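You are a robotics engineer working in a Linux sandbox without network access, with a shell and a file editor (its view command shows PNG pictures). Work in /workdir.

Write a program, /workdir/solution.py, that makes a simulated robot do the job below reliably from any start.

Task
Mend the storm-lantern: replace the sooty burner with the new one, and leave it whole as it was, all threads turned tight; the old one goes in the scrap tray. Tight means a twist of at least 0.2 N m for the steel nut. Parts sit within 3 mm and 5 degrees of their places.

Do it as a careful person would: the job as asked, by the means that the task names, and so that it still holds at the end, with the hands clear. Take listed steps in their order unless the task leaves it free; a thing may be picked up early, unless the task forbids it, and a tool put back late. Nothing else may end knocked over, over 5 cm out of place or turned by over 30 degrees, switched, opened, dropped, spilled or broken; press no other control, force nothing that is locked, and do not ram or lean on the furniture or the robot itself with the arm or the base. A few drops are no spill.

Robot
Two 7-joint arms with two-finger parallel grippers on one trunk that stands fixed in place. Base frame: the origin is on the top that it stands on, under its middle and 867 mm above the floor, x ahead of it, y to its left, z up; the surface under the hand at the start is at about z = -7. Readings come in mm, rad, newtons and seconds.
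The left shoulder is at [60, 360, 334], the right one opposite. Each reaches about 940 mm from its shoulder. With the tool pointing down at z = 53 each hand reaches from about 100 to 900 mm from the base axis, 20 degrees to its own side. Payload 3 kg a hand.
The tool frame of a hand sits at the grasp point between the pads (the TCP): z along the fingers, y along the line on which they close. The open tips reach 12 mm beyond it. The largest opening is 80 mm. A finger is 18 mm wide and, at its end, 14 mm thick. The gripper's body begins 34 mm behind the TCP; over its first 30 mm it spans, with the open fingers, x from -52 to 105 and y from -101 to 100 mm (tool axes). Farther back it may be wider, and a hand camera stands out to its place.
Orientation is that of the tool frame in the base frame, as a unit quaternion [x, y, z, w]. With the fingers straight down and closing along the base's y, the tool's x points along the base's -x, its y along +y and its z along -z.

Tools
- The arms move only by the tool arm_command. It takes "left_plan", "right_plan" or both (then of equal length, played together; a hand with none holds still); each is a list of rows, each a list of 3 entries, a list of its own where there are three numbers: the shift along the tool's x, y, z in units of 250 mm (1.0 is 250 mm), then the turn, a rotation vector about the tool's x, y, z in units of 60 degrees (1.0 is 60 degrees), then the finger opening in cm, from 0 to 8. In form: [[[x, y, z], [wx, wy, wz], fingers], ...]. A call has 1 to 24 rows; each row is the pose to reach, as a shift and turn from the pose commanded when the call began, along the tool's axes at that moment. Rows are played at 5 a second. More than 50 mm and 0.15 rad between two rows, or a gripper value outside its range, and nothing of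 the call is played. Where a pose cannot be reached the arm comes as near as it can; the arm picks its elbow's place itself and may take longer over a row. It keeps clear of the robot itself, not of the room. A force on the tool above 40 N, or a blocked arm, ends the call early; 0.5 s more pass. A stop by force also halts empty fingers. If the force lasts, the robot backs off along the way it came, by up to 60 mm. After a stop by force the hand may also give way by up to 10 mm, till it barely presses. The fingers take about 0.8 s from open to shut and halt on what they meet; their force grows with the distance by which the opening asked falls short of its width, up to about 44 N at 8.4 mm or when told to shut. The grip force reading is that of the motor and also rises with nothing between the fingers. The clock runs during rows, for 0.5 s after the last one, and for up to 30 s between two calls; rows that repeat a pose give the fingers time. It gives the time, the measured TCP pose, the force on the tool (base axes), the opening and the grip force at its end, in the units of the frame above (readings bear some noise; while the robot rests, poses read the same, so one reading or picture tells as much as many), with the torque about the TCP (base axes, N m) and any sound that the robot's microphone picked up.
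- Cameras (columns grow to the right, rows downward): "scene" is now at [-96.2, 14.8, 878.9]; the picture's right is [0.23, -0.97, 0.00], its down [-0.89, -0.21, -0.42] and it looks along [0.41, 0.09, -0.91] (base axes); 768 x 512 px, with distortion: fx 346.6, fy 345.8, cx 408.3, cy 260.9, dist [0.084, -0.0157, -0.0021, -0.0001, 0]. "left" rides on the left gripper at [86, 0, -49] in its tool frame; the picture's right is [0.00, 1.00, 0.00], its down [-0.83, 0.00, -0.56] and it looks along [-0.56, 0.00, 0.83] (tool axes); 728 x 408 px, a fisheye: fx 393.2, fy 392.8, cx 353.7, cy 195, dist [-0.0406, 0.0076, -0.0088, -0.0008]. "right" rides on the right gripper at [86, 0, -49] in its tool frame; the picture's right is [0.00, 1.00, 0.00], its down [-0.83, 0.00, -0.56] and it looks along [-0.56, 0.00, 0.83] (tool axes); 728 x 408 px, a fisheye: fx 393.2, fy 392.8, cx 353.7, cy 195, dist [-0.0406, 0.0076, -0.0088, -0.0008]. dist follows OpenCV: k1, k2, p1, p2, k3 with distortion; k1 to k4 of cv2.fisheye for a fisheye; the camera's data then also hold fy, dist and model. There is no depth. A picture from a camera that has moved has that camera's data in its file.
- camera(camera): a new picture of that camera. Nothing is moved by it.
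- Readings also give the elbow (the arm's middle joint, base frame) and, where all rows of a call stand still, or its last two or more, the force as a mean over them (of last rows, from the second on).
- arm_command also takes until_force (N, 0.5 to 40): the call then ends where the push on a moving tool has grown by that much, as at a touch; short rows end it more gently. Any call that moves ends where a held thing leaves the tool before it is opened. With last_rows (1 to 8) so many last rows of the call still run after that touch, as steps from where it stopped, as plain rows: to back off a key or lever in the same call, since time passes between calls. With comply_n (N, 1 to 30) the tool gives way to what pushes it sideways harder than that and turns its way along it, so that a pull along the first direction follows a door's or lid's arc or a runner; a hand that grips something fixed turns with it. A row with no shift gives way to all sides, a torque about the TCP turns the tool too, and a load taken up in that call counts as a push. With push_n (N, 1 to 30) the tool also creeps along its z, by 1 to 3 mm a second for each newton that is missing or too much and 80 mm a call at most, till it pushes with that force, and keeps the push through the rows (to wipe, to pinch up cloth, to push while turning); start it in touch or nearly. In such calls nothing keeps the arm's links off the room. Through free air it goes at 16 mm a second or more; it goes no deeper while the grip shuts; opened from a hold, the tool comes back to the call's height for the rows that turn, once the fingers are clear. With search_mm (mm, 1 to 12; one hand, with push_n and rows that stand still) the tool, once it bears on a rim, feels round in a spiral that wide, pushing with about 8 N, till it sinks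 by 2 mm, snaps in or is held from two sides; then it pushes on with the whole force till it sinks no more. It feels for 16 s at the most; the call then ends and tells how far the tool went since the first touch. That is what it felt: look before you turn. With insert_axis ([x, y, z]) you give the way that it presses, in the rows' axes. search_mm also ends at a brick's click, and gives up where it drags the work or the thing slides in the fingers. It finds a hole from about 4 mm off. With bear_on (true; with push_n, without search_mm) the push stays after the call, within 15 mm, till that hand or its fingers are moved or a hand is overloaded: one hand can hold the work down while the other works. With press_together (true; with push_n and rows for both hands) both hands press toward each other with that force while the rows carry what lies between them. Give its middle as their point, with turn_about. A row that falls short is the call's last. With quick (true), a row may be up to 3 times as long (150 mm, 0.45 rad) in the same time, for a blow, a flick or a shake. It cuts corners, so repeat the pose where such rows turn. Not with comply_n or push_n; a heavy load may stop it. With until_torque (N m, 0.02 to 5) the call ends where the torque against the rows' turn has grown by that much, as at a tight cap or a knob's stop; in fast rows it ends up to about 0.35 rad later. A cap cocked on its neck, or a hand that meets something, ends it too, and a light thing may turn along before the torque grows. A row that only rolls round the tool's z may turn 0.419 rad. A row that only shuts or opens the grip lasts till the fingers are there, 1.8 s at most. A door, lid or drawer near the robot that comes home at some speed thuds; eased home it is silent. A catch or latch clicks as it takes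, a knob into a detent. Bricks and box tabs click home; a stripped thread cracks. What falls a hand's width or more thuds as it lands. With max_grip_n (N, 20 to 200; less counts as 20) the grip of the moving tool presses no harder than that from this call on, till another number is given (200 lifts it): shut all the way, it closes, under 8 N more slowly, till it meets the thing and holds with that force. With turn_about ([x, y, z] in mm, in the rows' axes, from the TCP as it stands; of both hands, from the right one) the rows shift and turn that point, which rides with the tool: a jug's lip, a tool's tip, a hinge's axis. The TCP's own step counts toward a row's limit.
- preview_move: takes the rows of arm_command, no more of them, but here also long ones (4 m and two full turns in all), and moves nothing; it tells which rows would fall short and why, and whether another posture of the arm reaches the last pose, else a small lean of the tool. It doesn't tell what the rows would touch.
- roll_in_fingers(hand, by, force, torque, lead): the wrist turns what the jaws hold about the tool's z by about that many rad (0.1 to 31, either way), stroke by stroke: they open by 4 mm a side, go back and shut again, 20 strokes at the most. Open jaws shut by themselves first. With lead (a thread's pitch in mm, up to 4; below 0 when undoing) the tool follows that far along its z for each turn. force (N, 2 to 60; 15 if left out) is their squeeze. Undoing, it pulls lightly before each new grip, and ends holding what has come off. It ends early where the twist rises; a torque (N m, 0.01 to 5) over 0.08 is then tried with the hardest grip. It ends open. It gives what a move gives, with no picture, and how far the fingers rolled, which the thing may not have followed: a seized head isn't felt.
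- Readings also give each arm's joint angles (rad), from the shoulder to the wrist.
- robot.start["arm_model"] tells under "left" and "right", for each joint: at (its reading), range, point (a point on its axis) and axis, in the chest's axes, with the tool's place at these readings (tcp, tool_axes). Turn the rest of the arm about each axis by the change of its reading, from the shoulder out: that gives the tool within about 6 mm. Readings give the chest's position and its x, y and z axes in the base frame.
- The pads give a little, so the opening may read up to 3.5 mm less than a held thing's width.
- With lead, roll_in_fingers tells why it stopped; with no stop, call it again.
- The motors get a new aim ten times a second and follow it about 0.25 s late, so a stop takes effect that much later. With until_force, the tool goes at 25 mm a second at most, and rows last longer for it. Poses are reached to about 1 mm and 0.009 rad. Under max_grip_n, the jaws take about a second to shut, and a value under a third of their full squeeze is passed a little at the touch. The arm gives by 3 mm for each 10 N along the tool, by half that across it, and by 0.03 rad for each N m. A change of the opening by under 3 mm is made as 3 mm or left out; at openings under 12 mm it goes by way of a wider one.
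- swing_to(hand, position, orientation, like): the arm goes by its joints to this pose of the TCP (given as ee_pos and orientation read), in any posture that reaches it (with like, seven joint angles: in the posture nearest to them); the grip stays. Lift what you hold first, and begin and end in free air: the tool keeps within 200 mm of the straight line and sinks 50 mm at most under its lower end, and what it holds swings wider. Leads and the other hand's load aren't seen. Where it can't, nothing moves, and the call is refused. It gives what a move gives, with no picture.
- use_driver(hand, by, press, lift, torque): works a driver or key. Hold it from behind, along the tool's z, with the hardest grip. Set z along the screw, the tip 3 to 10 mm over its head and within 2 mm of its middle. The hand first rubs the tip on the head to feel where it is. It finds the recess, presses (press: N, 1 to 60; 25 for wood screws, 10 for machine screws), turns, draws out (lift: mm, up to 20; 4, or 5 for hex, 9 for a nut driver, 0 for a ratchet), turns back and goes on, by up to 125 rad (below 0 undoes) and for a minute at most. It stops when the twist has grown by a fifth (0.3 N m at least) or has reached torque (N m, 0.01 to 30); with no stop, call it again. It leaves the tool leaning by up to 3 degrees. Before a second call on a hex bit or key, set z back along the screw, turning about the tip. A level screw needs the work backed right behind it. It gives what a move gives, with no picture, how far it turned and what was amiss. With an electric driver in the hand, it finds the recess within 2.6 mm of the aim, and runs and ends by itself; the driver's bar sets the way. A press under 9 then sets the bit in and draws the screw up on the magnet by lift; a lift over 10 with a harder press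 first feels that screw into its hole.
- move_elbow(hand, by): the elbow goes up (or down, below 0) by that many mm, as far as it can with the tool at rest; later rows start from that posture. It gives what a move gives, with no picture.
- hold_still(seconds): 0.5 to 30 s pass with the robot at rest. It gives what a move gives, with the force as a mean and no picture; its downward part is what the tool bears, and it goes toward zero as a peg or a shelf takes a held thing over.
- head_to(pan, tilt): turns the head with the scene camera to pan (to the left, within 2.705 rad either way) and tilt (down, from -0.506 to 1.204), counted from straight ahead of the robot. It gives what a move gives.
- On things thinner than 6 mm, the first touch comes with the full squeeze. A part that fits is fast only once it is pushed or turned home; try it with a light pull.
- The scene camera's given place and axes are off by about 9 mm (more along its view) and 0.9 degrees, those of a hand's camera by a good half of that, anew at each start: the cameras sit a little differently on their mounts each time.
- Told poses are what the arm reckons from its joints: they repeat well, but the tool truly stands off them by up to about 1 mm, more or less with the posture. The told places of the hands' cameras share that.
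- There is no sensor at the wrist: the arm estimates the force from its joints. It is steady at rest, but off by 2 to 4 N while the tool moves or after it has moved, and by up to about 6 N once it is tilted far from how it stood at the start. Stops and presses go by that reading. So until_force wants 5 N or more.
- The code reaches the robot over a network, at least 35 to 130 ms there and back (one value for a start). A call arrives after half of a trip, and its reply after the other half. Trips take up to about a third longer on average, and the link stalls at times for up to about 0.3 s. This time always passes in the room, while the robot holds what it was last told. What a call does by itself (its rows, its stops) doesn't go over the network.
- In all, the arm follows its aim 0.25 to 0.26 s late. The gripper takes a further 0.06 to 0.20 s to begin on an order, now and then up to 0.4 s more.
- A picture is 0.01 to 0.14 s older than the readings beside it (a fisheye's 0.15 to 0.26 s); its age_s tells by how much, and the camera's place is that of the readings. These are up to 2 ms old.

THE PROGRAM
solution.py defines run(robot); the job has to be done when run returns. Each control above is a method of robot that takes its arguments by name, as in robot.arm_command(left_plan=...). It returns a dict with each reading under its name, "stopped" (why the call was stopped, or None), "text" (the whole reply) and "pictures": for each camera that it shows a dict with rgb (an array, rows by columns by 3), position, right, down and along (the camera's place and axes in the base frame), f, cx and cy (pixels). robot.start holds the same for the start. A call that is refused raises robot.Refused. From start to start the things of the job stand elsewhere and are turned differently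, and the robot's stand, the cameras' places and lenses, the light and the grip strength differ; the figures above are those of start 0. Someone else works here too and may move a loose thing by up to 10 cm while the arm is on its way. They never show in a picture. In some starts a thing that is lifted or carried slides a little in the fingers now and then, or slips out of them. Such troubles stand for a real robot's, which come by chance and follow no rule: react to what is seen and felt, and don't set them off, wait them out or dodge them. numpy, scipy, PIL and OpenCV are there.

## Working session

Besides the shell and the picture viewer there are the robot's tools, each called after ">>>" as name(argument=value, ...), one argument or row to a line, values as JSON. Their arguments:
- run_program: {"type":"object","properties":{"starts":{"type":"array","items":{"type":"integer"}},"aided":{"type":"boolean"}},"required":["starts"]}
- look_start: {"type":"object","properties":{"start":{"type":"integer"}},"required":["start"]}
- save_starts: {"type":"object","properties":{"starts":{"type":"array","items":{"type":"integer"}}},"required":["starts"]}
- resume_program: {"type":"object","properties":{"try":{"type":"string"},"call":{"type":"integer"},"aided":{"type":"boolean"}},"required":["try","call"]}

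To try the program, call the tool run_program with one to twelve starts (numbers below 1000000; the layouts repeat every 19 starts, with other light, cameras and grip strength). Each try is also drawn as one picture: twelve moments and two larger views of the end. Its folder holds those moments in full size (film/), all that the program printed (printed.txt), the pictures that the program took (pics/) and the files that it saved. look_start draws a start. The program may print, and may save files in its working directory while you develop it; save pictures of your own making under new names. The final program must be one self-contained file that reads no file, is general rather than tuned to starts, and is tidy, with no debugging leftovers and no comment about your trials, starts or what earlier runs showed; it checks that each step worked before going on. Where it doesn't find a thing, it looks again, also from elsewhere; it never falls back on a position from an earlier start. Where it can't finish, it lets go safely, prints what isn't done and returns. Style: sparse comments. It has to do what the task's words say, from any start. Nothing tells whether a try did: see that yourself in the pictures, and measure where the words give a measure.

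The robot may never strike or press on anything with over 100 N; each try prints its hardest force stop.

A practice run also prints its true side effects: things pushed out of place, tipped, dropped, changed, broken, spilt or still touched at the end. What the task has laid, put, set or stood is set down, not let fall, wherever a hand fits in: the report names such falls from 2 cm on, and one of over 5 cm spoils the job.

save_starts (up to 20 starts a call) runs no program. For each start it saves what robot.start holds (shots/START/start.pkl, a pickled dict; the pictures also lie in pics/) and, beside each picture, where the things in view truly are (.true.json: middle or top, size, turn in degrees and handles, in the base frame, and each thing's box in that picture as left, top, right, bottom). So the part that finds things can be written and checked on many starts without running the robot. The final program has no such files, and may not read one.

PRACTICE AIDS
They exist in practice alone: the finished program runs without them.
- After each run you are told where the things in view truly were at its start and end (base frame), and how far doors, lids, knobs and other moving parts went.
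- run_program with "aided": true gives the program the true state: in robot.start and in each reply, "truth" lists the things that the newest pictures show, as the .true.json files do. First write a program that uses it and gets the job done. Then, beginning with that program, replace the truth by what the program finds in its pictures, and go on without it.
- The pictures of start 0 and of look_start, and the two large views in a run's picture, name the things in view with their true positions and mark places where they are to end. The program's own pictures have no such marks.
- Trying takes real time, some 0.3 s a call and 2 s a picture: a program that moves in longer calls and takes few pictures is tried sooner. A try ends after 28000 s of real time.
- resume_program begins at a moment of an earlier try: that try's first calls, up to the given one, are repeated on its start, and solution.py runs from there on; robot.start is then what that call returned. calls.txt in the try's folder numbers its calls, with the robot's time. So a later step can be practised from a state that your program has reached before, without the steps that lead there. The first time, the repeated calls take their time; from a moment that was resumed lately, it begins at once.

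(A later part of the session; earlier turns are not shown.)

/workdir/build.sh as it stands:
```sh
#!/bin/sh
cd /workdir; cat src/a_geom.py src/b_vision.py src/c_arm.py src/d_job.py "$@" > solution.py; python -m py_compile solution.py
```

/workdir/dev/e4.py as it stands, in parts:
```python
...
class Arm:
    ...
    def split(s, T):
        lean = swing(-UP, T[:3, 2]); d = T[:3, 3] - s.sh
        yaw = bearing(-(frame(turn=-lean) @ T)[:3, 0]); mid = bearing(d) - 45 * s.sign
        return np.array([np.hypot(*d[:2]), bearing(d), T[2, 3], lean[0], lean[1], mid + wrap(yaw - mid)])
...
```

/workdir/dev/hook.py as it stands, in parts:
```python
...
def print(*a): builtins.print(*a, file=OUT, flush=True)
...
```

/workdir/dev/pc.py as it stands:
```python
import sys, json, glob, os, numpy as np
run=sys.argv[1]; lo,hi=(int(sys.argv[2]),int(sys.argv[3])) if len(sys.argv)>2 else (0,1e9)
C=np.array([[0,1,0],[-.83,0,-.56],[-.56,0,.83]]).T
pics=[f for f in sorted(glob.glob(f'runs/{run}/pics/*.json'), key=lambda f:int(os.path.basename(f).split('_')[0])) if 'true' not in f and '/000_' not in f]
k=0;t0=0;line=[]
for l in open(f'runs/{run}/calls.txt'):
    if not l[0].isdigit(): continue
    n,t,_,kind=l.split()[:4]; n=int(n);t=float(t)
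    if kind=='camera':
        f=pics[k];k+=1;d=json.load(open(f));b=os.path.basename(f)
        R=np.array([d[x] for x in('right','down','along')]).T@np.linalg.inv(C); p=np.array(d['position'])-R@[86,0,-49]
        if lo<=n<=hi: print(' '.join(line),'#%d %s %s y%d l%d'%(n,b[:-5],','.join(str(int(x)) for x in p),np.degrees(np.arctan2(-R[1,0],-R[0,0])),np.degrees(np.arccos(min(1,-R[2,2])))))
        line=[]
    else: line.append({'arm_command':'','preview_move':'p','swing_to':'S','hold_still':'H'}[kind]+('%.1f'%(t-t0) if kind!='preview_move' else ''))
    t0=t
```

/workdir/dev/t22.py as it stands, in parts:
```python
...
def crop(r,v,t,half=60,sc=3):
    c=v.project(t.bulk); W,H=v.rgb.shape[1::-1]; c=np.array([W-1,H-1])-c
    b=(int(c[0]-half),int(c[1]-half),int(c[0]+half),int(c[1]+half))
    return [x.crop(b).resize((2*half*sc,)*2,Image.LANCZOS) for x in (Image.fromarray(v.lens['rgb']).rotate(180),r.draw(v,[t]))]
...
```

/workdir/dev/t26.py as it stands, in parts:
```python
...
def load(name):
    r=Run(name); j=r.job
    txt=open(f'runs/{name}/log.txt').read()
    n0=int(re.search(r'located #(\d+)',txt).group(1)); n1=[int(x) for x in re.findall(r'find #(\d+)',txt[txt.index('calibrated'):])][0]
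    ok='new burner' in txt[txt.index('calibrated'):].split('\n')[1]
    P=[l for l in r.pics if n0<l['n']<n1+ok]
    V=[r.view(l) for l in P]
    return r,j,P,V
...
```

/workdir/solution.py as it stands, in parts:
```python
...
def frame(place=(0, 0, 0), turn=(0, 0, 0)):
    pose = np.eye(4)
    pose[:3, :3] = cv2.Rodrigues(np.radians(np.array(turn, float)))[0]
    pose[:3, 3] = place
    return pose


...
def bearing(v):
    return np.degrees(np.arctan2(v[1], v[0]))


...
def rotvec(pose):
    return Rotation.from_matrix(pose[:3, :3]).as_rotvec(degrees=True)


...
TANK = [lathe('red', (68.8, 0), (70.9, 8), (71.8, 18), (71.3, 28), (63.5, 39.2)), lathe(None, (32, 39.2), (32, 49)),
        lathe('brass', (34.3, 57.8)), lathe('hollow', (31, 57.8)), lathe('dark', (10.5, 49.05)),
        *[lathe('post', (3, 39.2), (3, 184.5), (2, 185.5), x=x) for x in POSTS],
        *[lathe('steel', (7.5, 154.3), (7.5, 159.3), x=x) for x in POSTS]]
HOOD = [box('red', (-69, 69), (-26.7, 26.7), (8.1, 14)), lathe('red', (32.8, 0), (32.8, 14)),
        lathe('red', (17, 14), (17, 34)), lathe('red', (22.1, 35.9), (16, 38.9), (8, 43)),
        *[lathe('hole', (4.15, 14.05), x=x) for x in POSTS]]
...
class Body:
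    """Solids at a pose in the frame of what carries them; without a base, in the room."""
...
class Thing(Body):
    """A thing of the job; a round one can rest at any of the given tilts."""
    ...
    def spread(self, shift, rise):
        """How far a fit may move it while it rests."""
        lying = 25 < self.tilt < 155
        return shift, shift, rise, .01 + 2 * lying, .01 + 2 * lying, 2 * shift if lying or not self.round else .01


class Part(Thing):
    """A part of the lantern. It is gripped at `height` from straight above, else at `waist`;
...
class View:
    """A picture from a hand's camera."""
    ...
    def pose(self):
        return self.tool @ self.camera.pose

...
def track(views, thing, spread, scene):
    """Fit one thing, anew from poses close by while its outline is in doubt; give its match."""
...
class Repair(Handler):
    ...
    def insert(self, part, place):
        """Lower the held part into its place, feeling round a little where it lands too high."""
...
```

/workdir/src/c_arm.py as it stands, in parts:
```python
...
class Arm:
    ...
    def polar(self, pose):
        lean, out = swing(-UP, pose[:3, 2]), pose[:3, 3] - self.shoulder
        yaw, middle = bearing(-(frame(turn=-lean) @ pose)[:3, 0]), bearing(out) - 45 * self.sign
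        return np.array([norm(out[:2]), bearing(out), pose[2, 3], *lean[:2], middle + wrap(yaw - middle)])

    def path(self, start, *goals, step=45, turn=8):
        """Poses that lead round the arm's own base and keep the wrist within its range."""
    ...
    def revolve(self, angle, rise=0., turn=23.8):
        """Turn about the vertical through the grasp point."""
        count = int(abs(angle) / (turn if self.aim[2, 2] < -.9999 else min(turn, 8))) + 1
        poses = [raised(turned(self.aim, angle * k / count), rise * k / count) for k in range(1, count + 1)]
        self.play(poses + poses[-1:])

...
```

```bash
cd /workdir && python3 - <<'E'
from PIL import Image, ImageDraw
ns=[687,699,708,718,721,730,742,750,759,767,770,773,781,785,789,793,797,801,805,809,813,820,825,830]
im=Image.new('RGB',(364*4,204*6))
for k,n in enumerate(ns):
    p=Image.open(f'/workdir/runs/032_start102/pics/{n}_left.png').resize((364,204)); ImageDraw.Draw(p).text((4,4),str(n),fill='yellow'); im.paste(p,(364*(k%4),204*(k//4)))
im.save('/tmp/m.png')
import pickle,glob,numpy as np
for f in sorted(glob.glob('runs/0[12]*/log.pkl')):
    if f<'runs/016': continue
    try: L=pickle.load(open(f,'rb'))
    except Exception as e: continue
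    last=None;prev=None
    for l in L:
        if l['kind']=='call': prev=l
        if l['kind']=='pic' and l.get('truth'):
            T={x['name']:x for x in l['truth'] if 'centre' in x}
            if all(k in T for k in ('red lantern tank','red lantern hood')):
                t=T['red lantern tank']
                if np.linalg.norm(np.subtract(t['centre'],T['red lantern hood']['centre'])[:2])>6: last=None; continue
                for b in ('new burner','sooty burner'):
                    if b in T and np.linalg.norm(np.subtract(t['centre'],T[b]['centre'])[:2])<25:
                        v=np.r_[np.subtract(T[b]['centre'],t['centre']),(T[b]['yaw']-t['yaw'])]
                        if last is not None and last[0]==b:
                            d=v-last[1]; d[3]=(d[3]+180)%360-180
                            if np.abs(d[:3]).max()>2.5 or abs(d[3])>4: print(f[5:-8],b[:3],l['n'],l['n']-last[2],d,'w',last[3],l['opening'])
                        last=(b,v,l['n'],l['opening'])
E
```

```text
016_start19 new 494 7 [ -1.   0.   0. 118.] w 25.8 35.6
016_start25 new 687 4 [ 3. -3.  5. 30.] w 25.6 35.5
016_start28 new 687 4 [  2.   0.  -1. -65.] w 26.0 36.1
020_start54 new 1117 12 [  0.   1.   0. -22.] w 35.7 35.7
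020_start54 new 1129 12 [  0.   0.   0. -16.] w 35.7 35.7
020_start54 new 1143 14 [  0.  -1.   0. -19.] w 35.7 36.5
020_start54 new 1180 17 [ -1.  -1.   0. -31.] w 35.7 35.7
020_start54 new 1197 17 [2. 0. 0. 9.] w 35.7 35.7
020_start54 new 1211 14 [-1.  0.  0. 38.] w 35.7 35.7
020_start54 new 1240 14 [ -1.   0.   0. -69.] w 35.7 35.7
020_start54 new 1279 10 [ -4.   2.   5. -12.] w 34.8 35.7
023_start65 soo 328 8 [  0.   0.   0. -62.] w 36.0 26.1
026_start78 new 686 6 [-1.  0.  0. 23.] w 36.1 25.5
```

View /tmp/m.png

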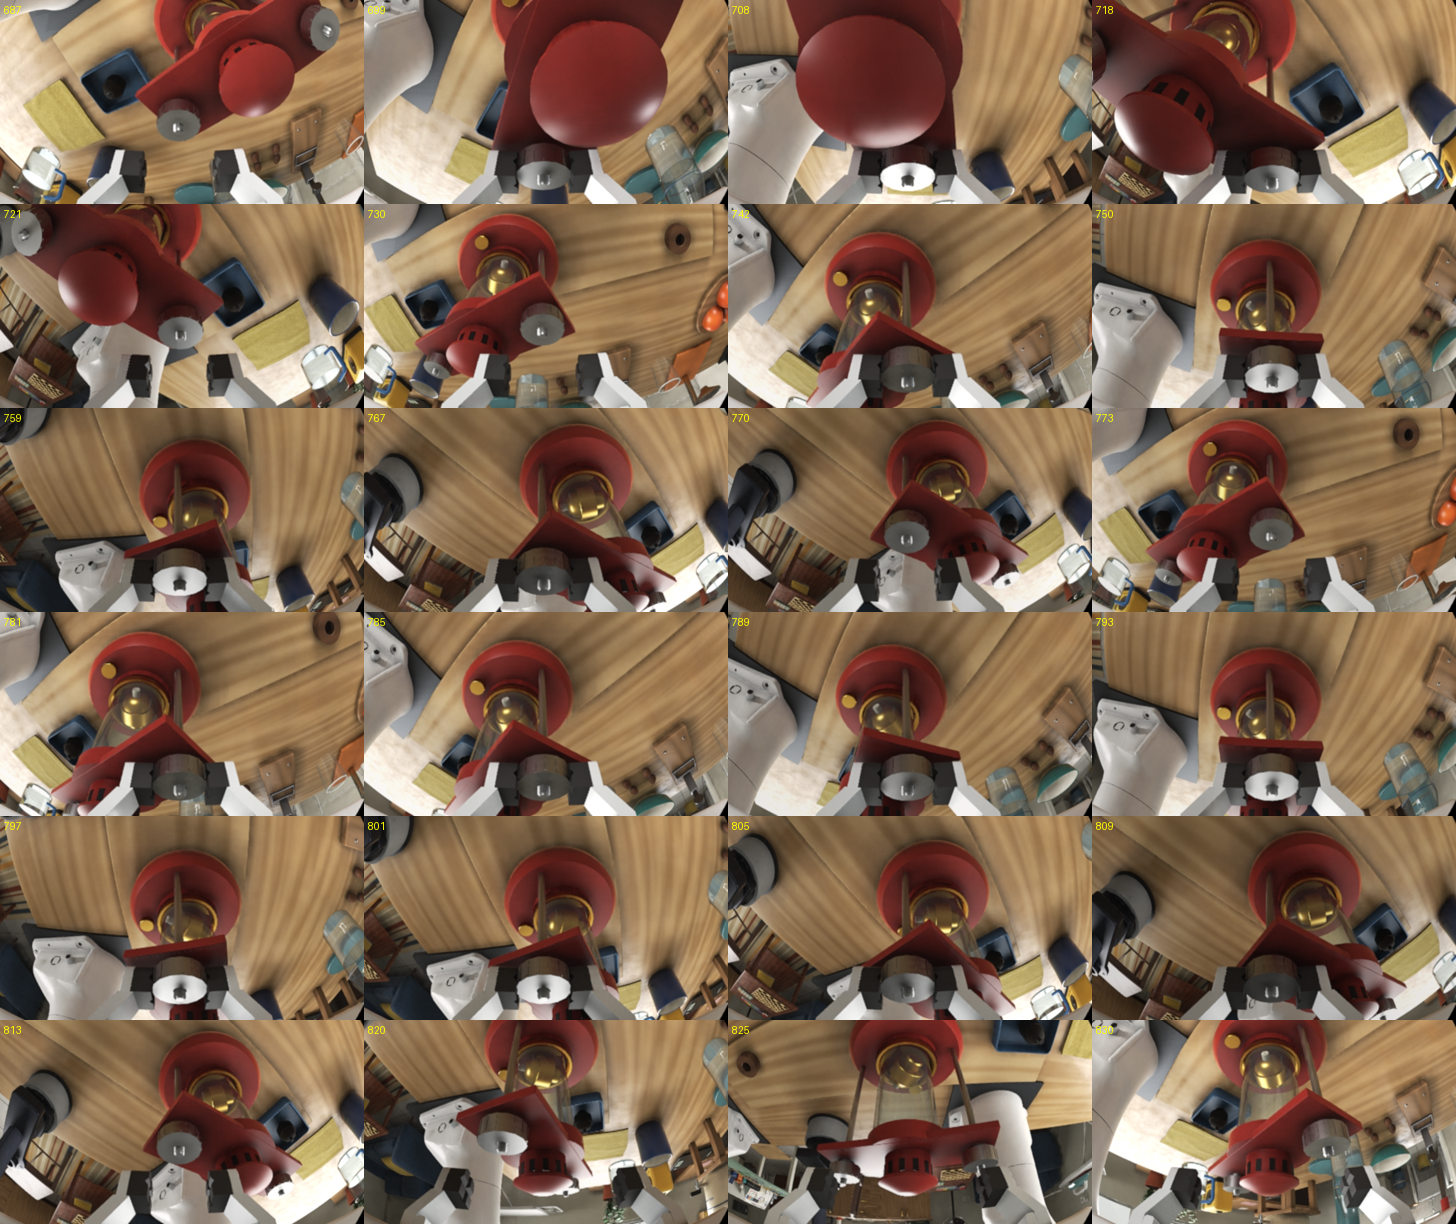

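```bash
cd /workdir && python3 - <<'E'
from PIL import Image, ImageDraw
im=Image.new('RGB',(1500,420))
for k,(n,x) in enumerate(((820,365),(825,362),(830,355))):
    im.paste(Image.open(f'/workdir/runs/032_start102/pics/{n}_left.png').crop((x-100,20,x+100,188)).resize((500,420),Image.LANCZOS),(500*k,0))
im.save('/tmp/m.png')
E
python3 dev/pc.py 032_start102 860 1700 | awk '{print $(NF-3),$(NF-2),$(NF-1)}' | tr '\n' '|' | sed 's/_right/r/g; s/_left/l/g' | cut -c1-2600; echo; grep -h " review #" runs/02*/log.txt | awk '{print $NF}' | sort | uniq -c | tr -s ' \n' ' '
```

```text
921l 209,-126,225 y94|929l 210,-126,226 y94|937l 209,-126,227 y94|945l 209,-125,210 y18|950l 209,-125,228 y18|954l 255,-155,320 y-119|957l 209,-126,227 y94|963l 209,-126,228 y94|973l 209,-126,228 y94|981l 208,-126,210 y31|989l 299,79,82 y0|995l 298,79,47 y0|1000l 300,-183,221 y101|1008l 301,-183,223 y100|1016l 301,-183,223 y100|1026l 301,-184,225 y101|1037l 302,-184,224 y100|1047l 302,-185,226 y101|1057l 301,-185,227 y101|1067l 301,-185,227 y100|1075l 300,-185,210 y28|1086l 200,41,89 y-89|1091l 199,41,56 y-89|1095l 254,-156,230 y-33|1097l 254,-156,208 y-32|1103l 254,-156,202 y-32|1108l 339,19,82 y0|1113l 340,19,48 y0|1117l 255,-156,231 y-75|1119l 253,-155,190 y-75|1126l 252,-155,167 y-75|1131l 318,140,165 y-30|1136l 318,140,132 y-29|1141l 254,-154,219 y-79|1146l 243,-157,215 y-79|1158l 339,-80,89 y-119|1167l 331,-91,161 y20|1173l 358,19,43 y0|1186l 400,-319,81 y-149|1191l 385,-328,44 y-149|1196l 340,-80,45 y-101|1207l 321,-19,81 y29|1212l 321,-18,48 y30|1217l 317,-21,48 y-150|1228l 339,-20,84 y0|1233l 366,-20,38 y0|1239l 330,-22,50 y1|1248l 239,159,94 y-119|1253l 228,140,53 y-119|1261r 245,163,66 y24|1271r 323,2,90 y29|1276r 323,2,56 y29|1286l 319,0,63 y-143|1296l 254,-155,237 y-69|1298l 254,-155,95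 y-68|1305l 254,-155,110 y-69|1310l 317,140,133 y-36|1319l 255,-155,306 y-73|1321l 254,-155,174 y-72|1328l 254,-155,191 y-72|1333l 385,-329,44 y-150|1344l 254,-156,244 y-33|1346l 254,-155,208 y-32|1353l 270,-165,202 y-32|1358l 299,79,47 y-11|1367l 208,-126,249 y-60|1369l 208,-126,214 y-61|1376l 208,-125,228 y-61|1378l 208,-126,229 y26|1387l 208,-126,226 y25|1398l 208,-126,225 y26|1406l 208,-126,225 y26|1421l 208,-126,224 y26|1429l 207,-125,223 y25|1440l 207,-125,223 y26|1455l 207,-125,221 y25|1465l 199,40,56 y-54|1475l 298,-187,251 y-26|1477l 298,-186,215 y-26|1482l 298,-186,228 y-26|1484l 298,-187,228 y36|1493l 299,-186,225 y24|1502l 299,-186,225 y24|1512l 299,-186,225 y24|1523l 298,-186,224 y24|1533l 298,-186,223 y24|1543l 299,-185,223 y24|1551l 299,-185,222 y20|1560l 299,-185,221 y20|1568l 299,-185,185 y12|1570l 299,-185,185 y4|1572l 299,-185,185 y-3|1574l 299,-185,185 y-10|1576l 299,-185,185 y-18|1578l 299,-185,185 y-26|1580l 299,-185,185 y-35|1582l 299,-185,185 y-42|1584l 299,-184,185 y-50|1586l 299,-185,185 y-58|1588l 300,-185,185 y-66|1590l 300,-185,185 y-75|1592l 300,-185,185 y-82|1595l 299,-184,218 y-83|1605l 209,-123,221 y26|1611l 208,-124,185 y18|1613l 208,-124,186 y10|1615l 208,-124,185 y2|1617l 208,-124,185 y-5|1619l 208,-124,185 y-13|1621l 208,-124,185 y-21|1623l 208,-124,185 y-29|1625l 208,-124,185 y-37|1627l 208,-124,185 y-45|1629l 208,-124,185

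 3 s0.31 2 s0.33 2 s0.34 1 s0.36 2 s0.38 3 s0.39 5 s0.41 4 s0.42 9 s0.43 15 s0.44 16 s0.45 10 s0.46 9 s0.47 3 s0.48 5 s0.49 1 s0.50 1 s0.51 1 s0.52 1 s0.64 
```

View /tmp/m.png

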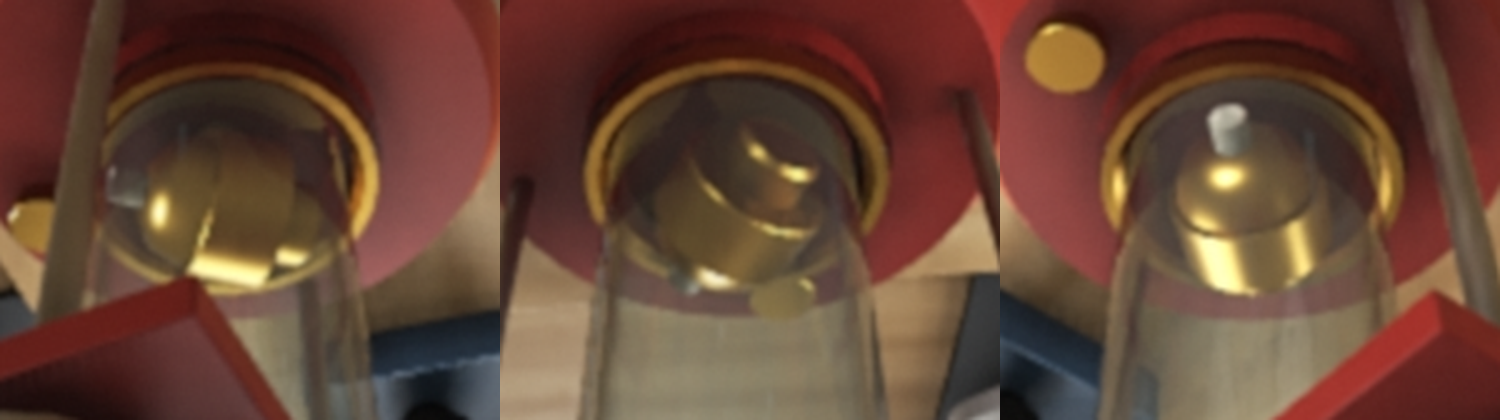

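```bash
cd /workdir && python3 dev/pc.py 032_start102 380 566 | awk '{print $(NF-3),$(NF-2),$(NF-1)}' | tr '\n' '|' | sed 's/_right/r/g; s/_left/l/g'; cat > /tmp/z.py <<'E'
import json,glob,os,numpy as np,cv2
from PIL import Image, ImageDraw
fs=[f for f in sorted(glob.glob('/workdir/runs/032_start102/pics/*.png'),key=lambda f:int(os.path.basename(f).split('_')[0])) if 440<int(os.path.basename(f).split('_')[0])<732]
fs=[f for f in fs if not 696<int(os.path.basename(f).split('_')[0])<713][-35:]
im=Image.new('RGB',(200*7,200*5+200))
for k,f in enumerate(fs):
    d=json.load(open(f[:-3]+'json')); R=np.array([d[x] for x in('right','down','along')]); p=R@(np.array([225,-182,72.])-d['position'])
    r=np.hypot(*p[:2]); u=p[:2]/r*np.arctan2(r,p[2])*d['f']+(d['cx'],d['cy'])
    c=Image.open(f).crop((int(u[0]-70),int(u[1]-70),int(u[0]+70),int(u[1]+70))).resize((200,200),Image.LANCZOS); ImageDraw.Draw(c).text((4,4),os.path.basename(f)[:5],fill='yellow'); im.paste(c,(200*(k%7),200*(k//7)))
for k,n in enumerate((836,846,857,937)): im.paste(Image.open(f'/workdir/runs/032_start102/pics/{n}_left.png').resize((350,196)),(350*k,1002))
im.save('/tmp/m.png')
E
python3 /tmp/z.py
```

```text
425l 339,-139,133 y-23|435l 224,-182,305 y-109|437l 223,-183,172 y-109|442l 224,-182,189 y-109|447l 240,-19,56 y-119|456l 223,-182,243 y-68|458l 222,-182,208 y-68|465l 222,-182,207 y-68|470l 299,79,46 y-12|480l 203,-131,250 y-81|482l 203,-131,215 y-81|489l 202,-130,228 y-81|491l 202,-131,228 y25|500l 202,-131,226 y25|511l 202,-131,224 y25|521l 203,-131,224 y25|536l 202,-131,224 y25|547l 203,-130,223 y21|557l 203,-129,222 y-2|571l 203,-129,222 y-10|586l 199,40,55 y-113|594l 240,-232,251 y-106|596l 241,-231,215 y-106|604l 241,-230,228 y-105|606l 240,-231,228 y-9|
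```

View /tmp/m.png

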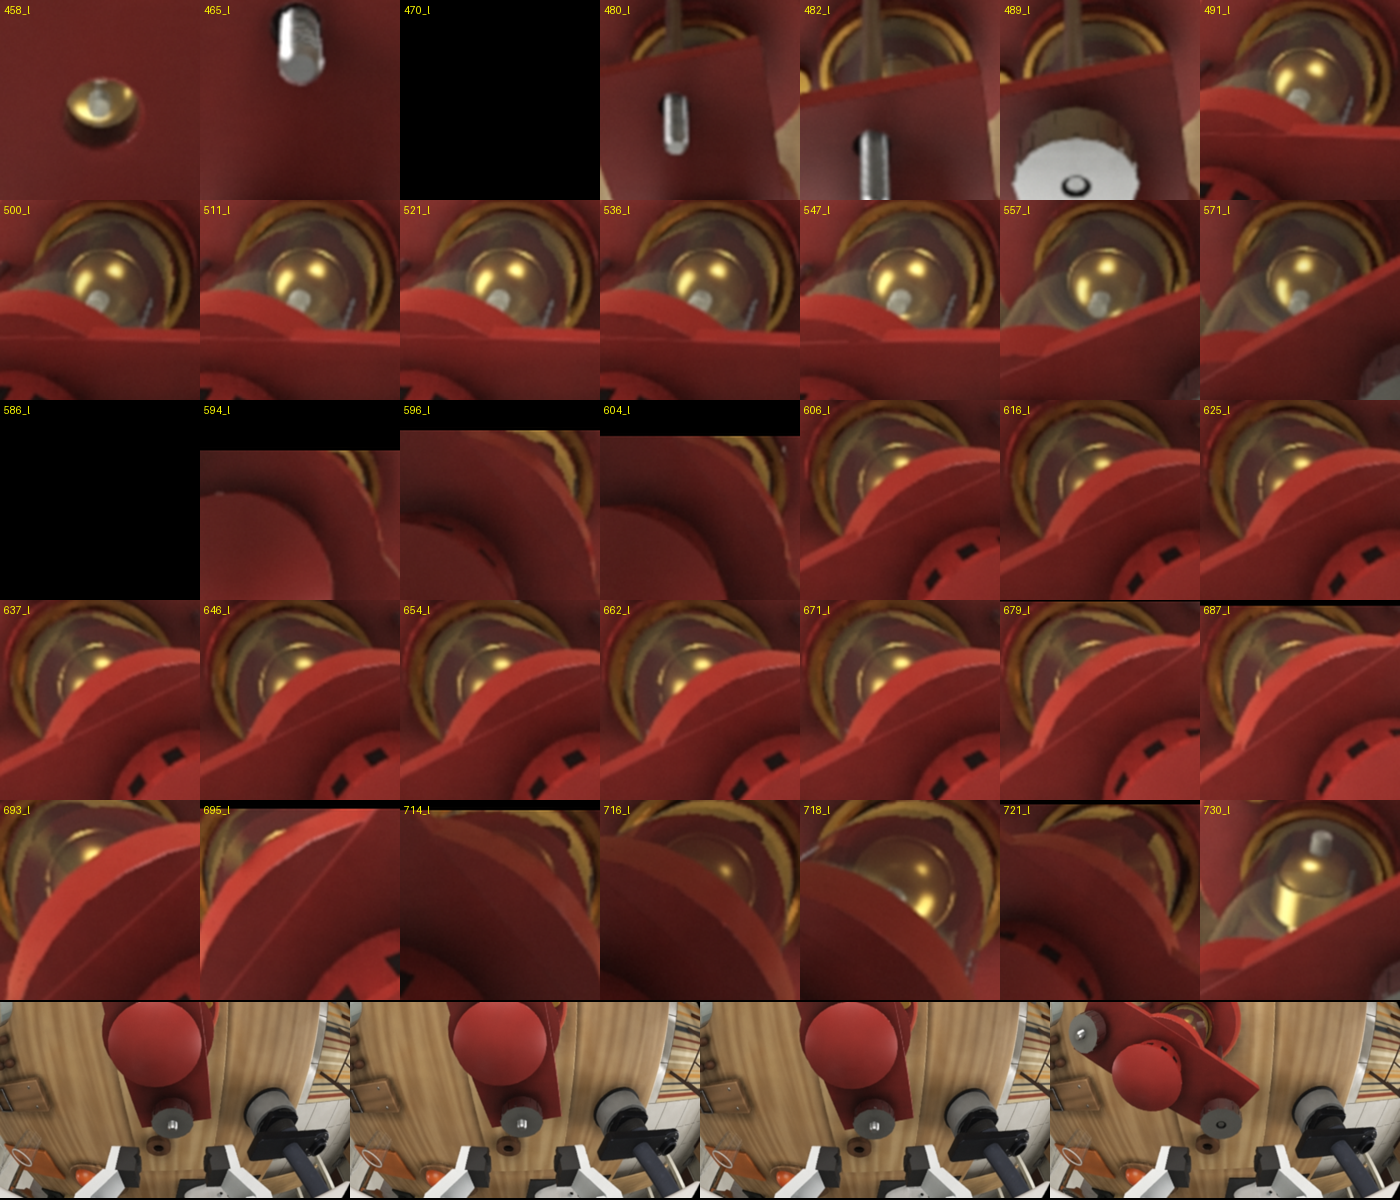

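```bash
cd /workdir && cat > dev/jolt.py <<'E'


def run(robot):
    np.set_printoptions(precision=1, suppress=True)
    class Spy:
        start, Refused = robot.start, robot.Refused
        def arm_command(s, **k):
            s.last = robot.arm_command(**k); return s.last
    spy = Spy(); spy.last = robot.start
    arm = Arm(spy, 'right')
    def show(tag):
        r = spy.last
        print(tag, np.array(r['right_ee_pos']), 'yaw %.1f' % arm.polar(arm.world)[5], 'w', arm.opening, 'f', r['right_wrist_force'], 't', r['right_ft_torque'], (r.get('stopped') or '')[40:90])
    arm.gap = 12
    show('start')
    for k in range(8):
        try: arm.revolve(-8, turn=4)
        except Setback: show('JOLT'); break
        show(k)
E
./build.sh dev/jolt.py
```

```text
(no output)
```

>>> resume_program(
  try="032_start103",
  call=739,
)

```text
start 103: the program ran to its end; ended at 1252 s after 8 calls; force stops 0; side effects: pl nut0 is still touched; picture: runs/034_start103/film.png
truly, at the start (base frame, mm): red lantern tank middle [276.0, 38.0, 97.0], turned -91.0 degrees; new burner middle [171.0, 290.0, 27.0], turned 152.0 degrees; glass chimney middle [276.0, 38.0, 108.0], turned -91.0 degrees; red lantern hood middle [276.0, 38.0, 177.0], turned -91.0 degrees; steel nut middle [276.0, 93.0, 177.0], turned -91.0 degrees; steel nut middle [275.0, -17.0, 177.0], turned -91.0 degrees; sooty burner middle [276.0, 38.0, 66.0], turned -91.0 degrees; scrap top [331.0, -131.0, 8.0], turned -83.0 degrees; nut cracker lever middle [645.0, 214.0, 202.0], turned to -75.0 degrees (shut -75.0, open 4.0); filter top middle [747.0, -328.0, 345.0], turned -83.0 degrees; filter tap middle [608.0, -345.0, 182.0], turned to 0.0 degrees (shut 0.0, open 90.0); soda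 maker head middle [735.0, -108.0, 321.0], turned to 80.0 degrees (shut 0.0, open 80.0); pressing cup middle [628.0, 484.0, 197.0], slid to 82.0 (shut 0.0, open 82.0); filter crock middle [724.0, -331.0, 215.0], turned -83.0 degrees; tumbler middle [584.0, 348.0, 38.0], turned -83.0 degrees; nut cracker middle [591.0, 207.0, 33.0], turned -83.0 degrees
truly, at the end (base frame, mm): red lantern tank middle [277.0, 38.0, 97.0], turned -92.0 degrees; new burner middle [277.0, 38.0, 66.0], turned 125.0 degrees; glass chimney middle [278.0, 39.0, 108.0], turned 29.0 degrees; red lantern hood middle [278.0, 39.0, 177.0], turned -92.0 degrees; steel nut middle [279.0, 93.0, 177.0], turned -59.0 degrees; steel nut middle [275.0, -17.0, 177.0], turned 127.0 degrees; sooty burner middle [331.0, -132.0, 31.0], turned -27.0 degrees; scrap top [331.0, -131.0, 8.0], turned -83.0 degrees; lantern work board middle [267.0, 108.0, 0.0], turned -83.0 degrees; burner stand middle [278.0, 311.0, 11.0], turned -83.0 degrees; scrap tray middle [331.0, -131.0, 15.0], turned -83.0 degrees; soda bottle middle [557.0, -8.0, 95.0], turned -83.0 degrees; pecan middle [557.0, 118.0, 6.0], turned -3.0 degrees; pecan middle [563.0, 63.0, 6.0], turned -3.0 degrees; pecan middle [601.0, 123.0, 6.0], turned -3.0 degrees; pecan middle [608.0, 68.0, 6.0], turned -3.0 degrees
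truly, parts that move: nut cracker lever turns from -75 (shut) to 4 (open) degrees: -75 at the start, -75 to -75 on the way, -75 at the end; filter tap turns from 0 (shut) to 90 (open) degrees: 0 at the start, 0 to 0 on the way, 0 at the end; soda maker head turns from 0 (shut) to 80 (open) degrees: 80 at the start, 80 to 80 on the way, 80 at the end; pressing cup slides from 0 (shut) to 82 (open) mm: 82 at the start, 82 to 82 on the way, 82 at the end; wind-up lamp switch turns from -11 (shut) to 11 (open) degrees: -11 at the start, -11 to -11 on the way, -11 at the end; lamp crank turns from 0 (shut) to 360 (open) degrees: -0 at the start, -0 to -0 on the way, -0 at the end
start [279.1  92.6 184.5] yaw 109.5 w 25.5 f [-1.0, -0.3, 8.5] t [0.1, 0.18, 0.06] 
0 [279.1  92.7 184.4] yaw 101.4 w 25.5 f [-0.9, 1.4, 9.3] t [-0.14, 0.09, 0.08] 
1 [279.2  92.8 184.4] yaw 93.7 w 25.5 f [-0.6, -2.8, 10.3] t [-0.02, 0.14, 0.13] 
2 [279.3  92.8 184.4] yaw 86.1 w 25.5 f [-3.2, -2.9, 10.5] t [0.04, -0.23, 0.32] 
3 [279.3  92.8 184.4] yaw 78.2 w 25.5 f [0.4, -3.3, 9.8] t [0.09, 0.12, 0.32] 
4 [279.2  92.7 184.5] yaw 70.2 w 25.6 f [-1.8, 0.8, 8.8] t [0.02, -0.09, 0.36] 
5 [279.3  92.7 184.4] yaw 61.8 w 26.1 f [1.6, 0.9, 7.9] t [-0.03, 0.11, 0.29] 
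6 [279.2  92.7 184.5] yaw 53.6 w 25.8 f [0.1, 1.3, 7.8] t [0.06, -0.11, 0.07] 
7 [279.2  92.7 184.5] yaw 46.0 w 25.5 f [1.1, -0.4, 7.0] t [0.19, 0.05, 0.34]
```

```bash
cd /workdir && ./build.sh; cat > /tmp/j.py <<'E'
import pickle,numpy as np
from scipy.spatial.transform import Rotation as R
np.set_printoptions(precision=1,suppress=True)
for run,lo,hi in (('016_start19',485,494),('016_start25',680,687),('016_start28',680,687),('023_start65',320,328),('026_start78',680,686),('020_start54',1747,1753),('020_start54',1105,1117)):
    L=pickle.load(open(f'runs/{run}/log.pkl','rb')); print(run); t=None
    for l in L:
        if l['kind']=='pic':
            T={x['name']:x for x in l['truth']}; t=T.get('red lantern tank',t)
            b=T.get('sooty burner' if '023' in run else 'new burner')
            if lo<=l['n']<=hi: print('  pic',l['n'],t['centre'],t['yaw'],b and (b['centre'][2],b['yaw']))
        if l['kind']=='call' and lo<=l['n']<=hi:
            r,s=l['rep'],l['side']; M=R.from_quat(r[s+'_orientation']).as_matrix(); p=np.array(r[s+'_ee_pos']); d=(t['centre']-p)@M
            print('  ',l['n'],np.r_[p[:2],p[2]-t['centre'][2]],'rel %d'%np.degrees(np.arctan2(d[1],d[0])),'l%d'%np.degrees(np.arccos(-M[2,2])),r[s+'_grip_width'],int(r[s+'_finger_force']),np.array(r[s+'_wrist_force'],int),r[s+'_ft_torque'][2])
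E
python3 /tmp/j.py | sed 's/  */ /g; s/\[ /[/g'
```

```text
016_start19
 pic 485 [242.0, 142.0, 95.0] -102.0 (64.0, 163.0)
 486 [252.7 196.2 115.2] rel 135 l0 25.8 24 [0 0 0] -0.02
 pic 487 [242.0, 142.0, 95.0] -102.0 (64.0, 163.0)
 488 [253.2 196.4 113.8] rel 136 l0 25.8 24 [1 0 -1] 0.05
 489 [254.2 196.5 112.3] rel 136 l0 25.8 24 [1 0 -1] 0.04
 490 [254.2 195.7 108.6] rel 137 l0 25.8 24 [1 0 0] 0.04
 491 [254.2 195.4 93.4] rel 137 l0 25.8 24 [2 -3 2] 0.16
 492 [254.2 195.2 93.3] rel 137 l0 35.6 0 [3 0 0] 0.17
 493 [253.8 195.8 128.6] rel 136 l0 35.6 0 [1 0 0] -0.13
 pic 494 [242.0, 141.0, 95.0] -102.0 (64.0, -79.0)
016_start25
 680 [295. -23.5 88.4] rel 82 l0 25.6 38 [2 -2 9] 0.07
 pic 681 [291.0, -78.0, 97.0] -94.0 (67.0, 22.0)
 682 [295.4 -23.5 88.4] rel 74 l0 25.6 37 [1 -5 9] 0.29
 pic 683 [290.0, -78.0, 97.0] -94.0 (67.0, 21.0)
 684 [295.1 -23.7 88.5] rel 75 l0 25.6 38 [3 0 0] 0.25
 685 [294.5 -22.2 89.4] rel 74 l0 35.0 0 [1 3 -1] 0.07
 686 [294.8 -24.1 124.6] rel 74 l0 35.5 0 [0 0 0] 0.04
 pic 687 [291.0, -86.0, 97.0] -94.0 (72.0, 51.0)
016_start28
 680 [262.3 -279.9 87.7] rel -89 l0 25.8 39 [-1 0 7] 0.44
 pic 681 [244.0, -228.0, 101.0] -70.0 (70.0, -33.0)
 682 [261.9 -279.9 87.7] rel -97 l0 26.0 39 [-1 2 9] 0.29
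 pic 683 [244.0, -228.0, 101.0] -70.0 (70.0, -34.0)
 684 [261.9 -279.9 87.7] rel -97 l0 26.0 40 [-1 -1 1] 0.17
 685 [263.1 -280.7 88.9] rel -99 l0 35.6 0 [0 -4 1] 0.13
 686 [263.3 -278.8 124.5] rel -100 l0 36.1 0 [-1 0 0] -0.01
 pic 687 [253.0, -225.0, 101.0] -67.0 (69.0, -96.0)
023_start65
 pic 320 [276.0, 39.0, 93.0] -91.0 (62.0, -91.0)
 321 [274.3 -15.7 121.8] rel -161 l0 36.0 0 [0 0 0] -0.03
 322 [275.4 -17.1 118.4] rel -163 l0 36.0 0 [0 0 0] -0.11
 323 [274.8 -16.3 115.6] rel -162 l0 36.0 0 [0 2 0] -0.04
 324 [275. -16.1 93.2] rel -162 l0 36.0 0 [0 1 1] -0.06
 325 [275. -16.2 93.3] rel -162 l0 25.9 30 [0 1 1] -0.05
 326 [274.6 -17.2 93.5] rel 134 l0 26.1 29 [0 0 0] -0.1
 327 [274.6 -16.6 112. ] rel 134 l0 26.1 30 [0 1 -1] -0.04
 pic 328 [265.0, -74.0, 93.0] 83.0 (62.0, 21.0)
026_start78
 pic 680 [235.0, -166.0, 100.0] -129.0 (70.0, 77.0)
 681 [200.8 -209.4 117.6] rel 58 l0 36.1 0 [0 0 2] -0.04
 682 [200.2 -209.1 88.5] rel 59 l0 36.1 0 [0 0 1] -0.01
 683 [199.8 -209.3 88.6] rel 59 l0 25.9 43 [-2 0 1] -0.08
 684 [199.8 -209.6 88.6] rel 59 l0 25.9 42 [-4 6 11] -0.02
 685 [200.2 -211. 88.8] rel 50 l0 25.5 42 [-2 0 9] 0.29
 pic 686 [234.0, -167.0, 100.0] -129.0 (70.0, 100.0)
020_start54
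 1747 [390.2 337.1 88.1] rel 160 l0 25.5 48 [-3 -5 7] 0.5
 pic 1748 [334.0, 351.0, 92.0] 166.0 (66.0, -136.0)
 1749 [388.8 337.4 88. ] rel 153 l0 25.8 49 [-4 -6 7] 0.55
 pic 1750 [334.0, 353.0, 93.0] 165.0 (66.0, -138.0)
 1751 [389. 338.1 87.1] rel 154 l0 29.9 0 [-2 0 0] 0.14
 1752 [390.3 337.6 119.2] rel 153 l0 29.9 0 [0 0 -2] 0.11
 pic 1753 [333.0, 353.0, 92.0] 165.0 (66.0, -138.0)
020_start54
 pic 1105 [296.0, 379.0, 92.0] -95.0 (61.0, 83.0)
 1106 [301.5 441.7 121.5] rel 125 l29 35.7 0 [0 0 0] 0.15
 1107 [302.1 430.5 96.5] rel 112 l29 35.7 0 [-1 -1 0] 0.15
 1108 [301.8 430.7 96.1] rel 110 l29 26.1 19 [1 -2 0] -0.1
 1109 [301.8 430.7 96.1] rel 111 l29 26.1 18 [1 -2 0] -0.1
 1110 [303.5 431.7 98. ] rel -160 l29 25.8 18 [1 13 9] 0.16
 1111 [303.5 432.4 97.5] rel -160 l30 35.7 0 [0 0 0] 0.29
 1112 [310.2 414.3 126.7] rel -161 l29 35.7 0 [0 0 0] 0.08
 1113 [310.3 414. 144.5] rel -163 l29 35.7 0 [0 1 -1] 0.12
 1114 [300.5 449.2 144.4] rel 134 l29 35.7 0 [0 0 1] 0.06
 1116 [300.1 448.9 124.3] rel 99 l29 35.7 0 [0 0 1] 0.12
 pic 1117 [299.0, 378.0, 92.0] -98.0 (61.0, 58.0)
```

```bash
cd /workdir && python3 dev/pc.py 032_start102 664 688; cat > /tmp/f.py <<'E'
import json,sys; sys.path.insert(0,'/workdir')
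from solution import *
from PIL import Image
np.set_printoptions(precision=1,suppress=True)
lan=Thing('lantern',TANK,160); lan.lost=False; lan.pose=frame((224,-182,4.3),(0,0,-69))
hood=Part('hood', HOOD, lan, (0, 0, 151.5), 26, 16.5, 16.5, 65, 80); hood.pose,hood.base,hood.lost=hood.seat,lan,False
for n in (679,687,693,714,716,718,721,730,738):
    f=f'/workdir/runs/032_start102/pics/{n}_left'; d=json.load(open(f+'.json')); d['rgb']=np.array(Image.open(f+'.png').convert('RGB'))
    told=frame(d['position'],rotvec(np.array([d[k] for k in ('right','down','along')]).T))
    cam=frame((86,0,-49),rotvec(np.array([[0,1,0],[-.83,0,-.56],[-.56,0,.83]]).T))
    v=View(d,told@inv(cam),Body([],cam,None),30)
    s=track([v],lan,lan.spread(5,.1),[lan,hood]); s=track([v],lan,lan.spread(5,.1),[lan,hood]); print(n,'%.2f'%s,lan.pose[:3,3],'%.1f'%bearing(lan.pose[:3,0]))
im=Image.new('RGB',(1456,408))
for k,n in enumerate((718,721)): im.paste(Image.open(f'/workdir/runs/032_start102/pics/{n}_left.png'),(728*k,0))
im.save('/tmp/m.png')
E
python3 /tmp/f.py
```

```text
1.9 #664 716_left 242,-232,183 y-113 l2
2.0 #666 718_left 242,-232,183 y-121 l2
2.0 2.6 #669 721_left 242,-231,217 y-121 l2
1.9 p 1.0 S1.4 S1.4 3.8 p 1.0 #678 730_left 209,-126,221 y-10 l2
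1.7 1.0 1.0 1.8 1.3 1.0 1.4 #686 738_left 208,-127,186 y-17 l2
1.9 #688 740_left 208,-127,186 y-25 l2
679 0.32 [ 219.  -179.9    4.3] -70.3
687 0.30 [ 219.3 -179.7    4.3] -70.5
693 0.28 [ 218.7 -178.5    4.3] -70.1
714 0.12 [ 218.5 -181.2    4.3] -69.8
716 0.21 [ 219.3 -181.3    4.3] -71.6
718 0.21 [ 220.8 -180.6    4.3] -74.1
721 0.32 [ 229.7 -174.8    4.2] -71.2
730 0.41 [ 222.8 -177.5    4.2] -71.2
738 0.39 [ 222.4 -176.6    4.1] -69.9
```

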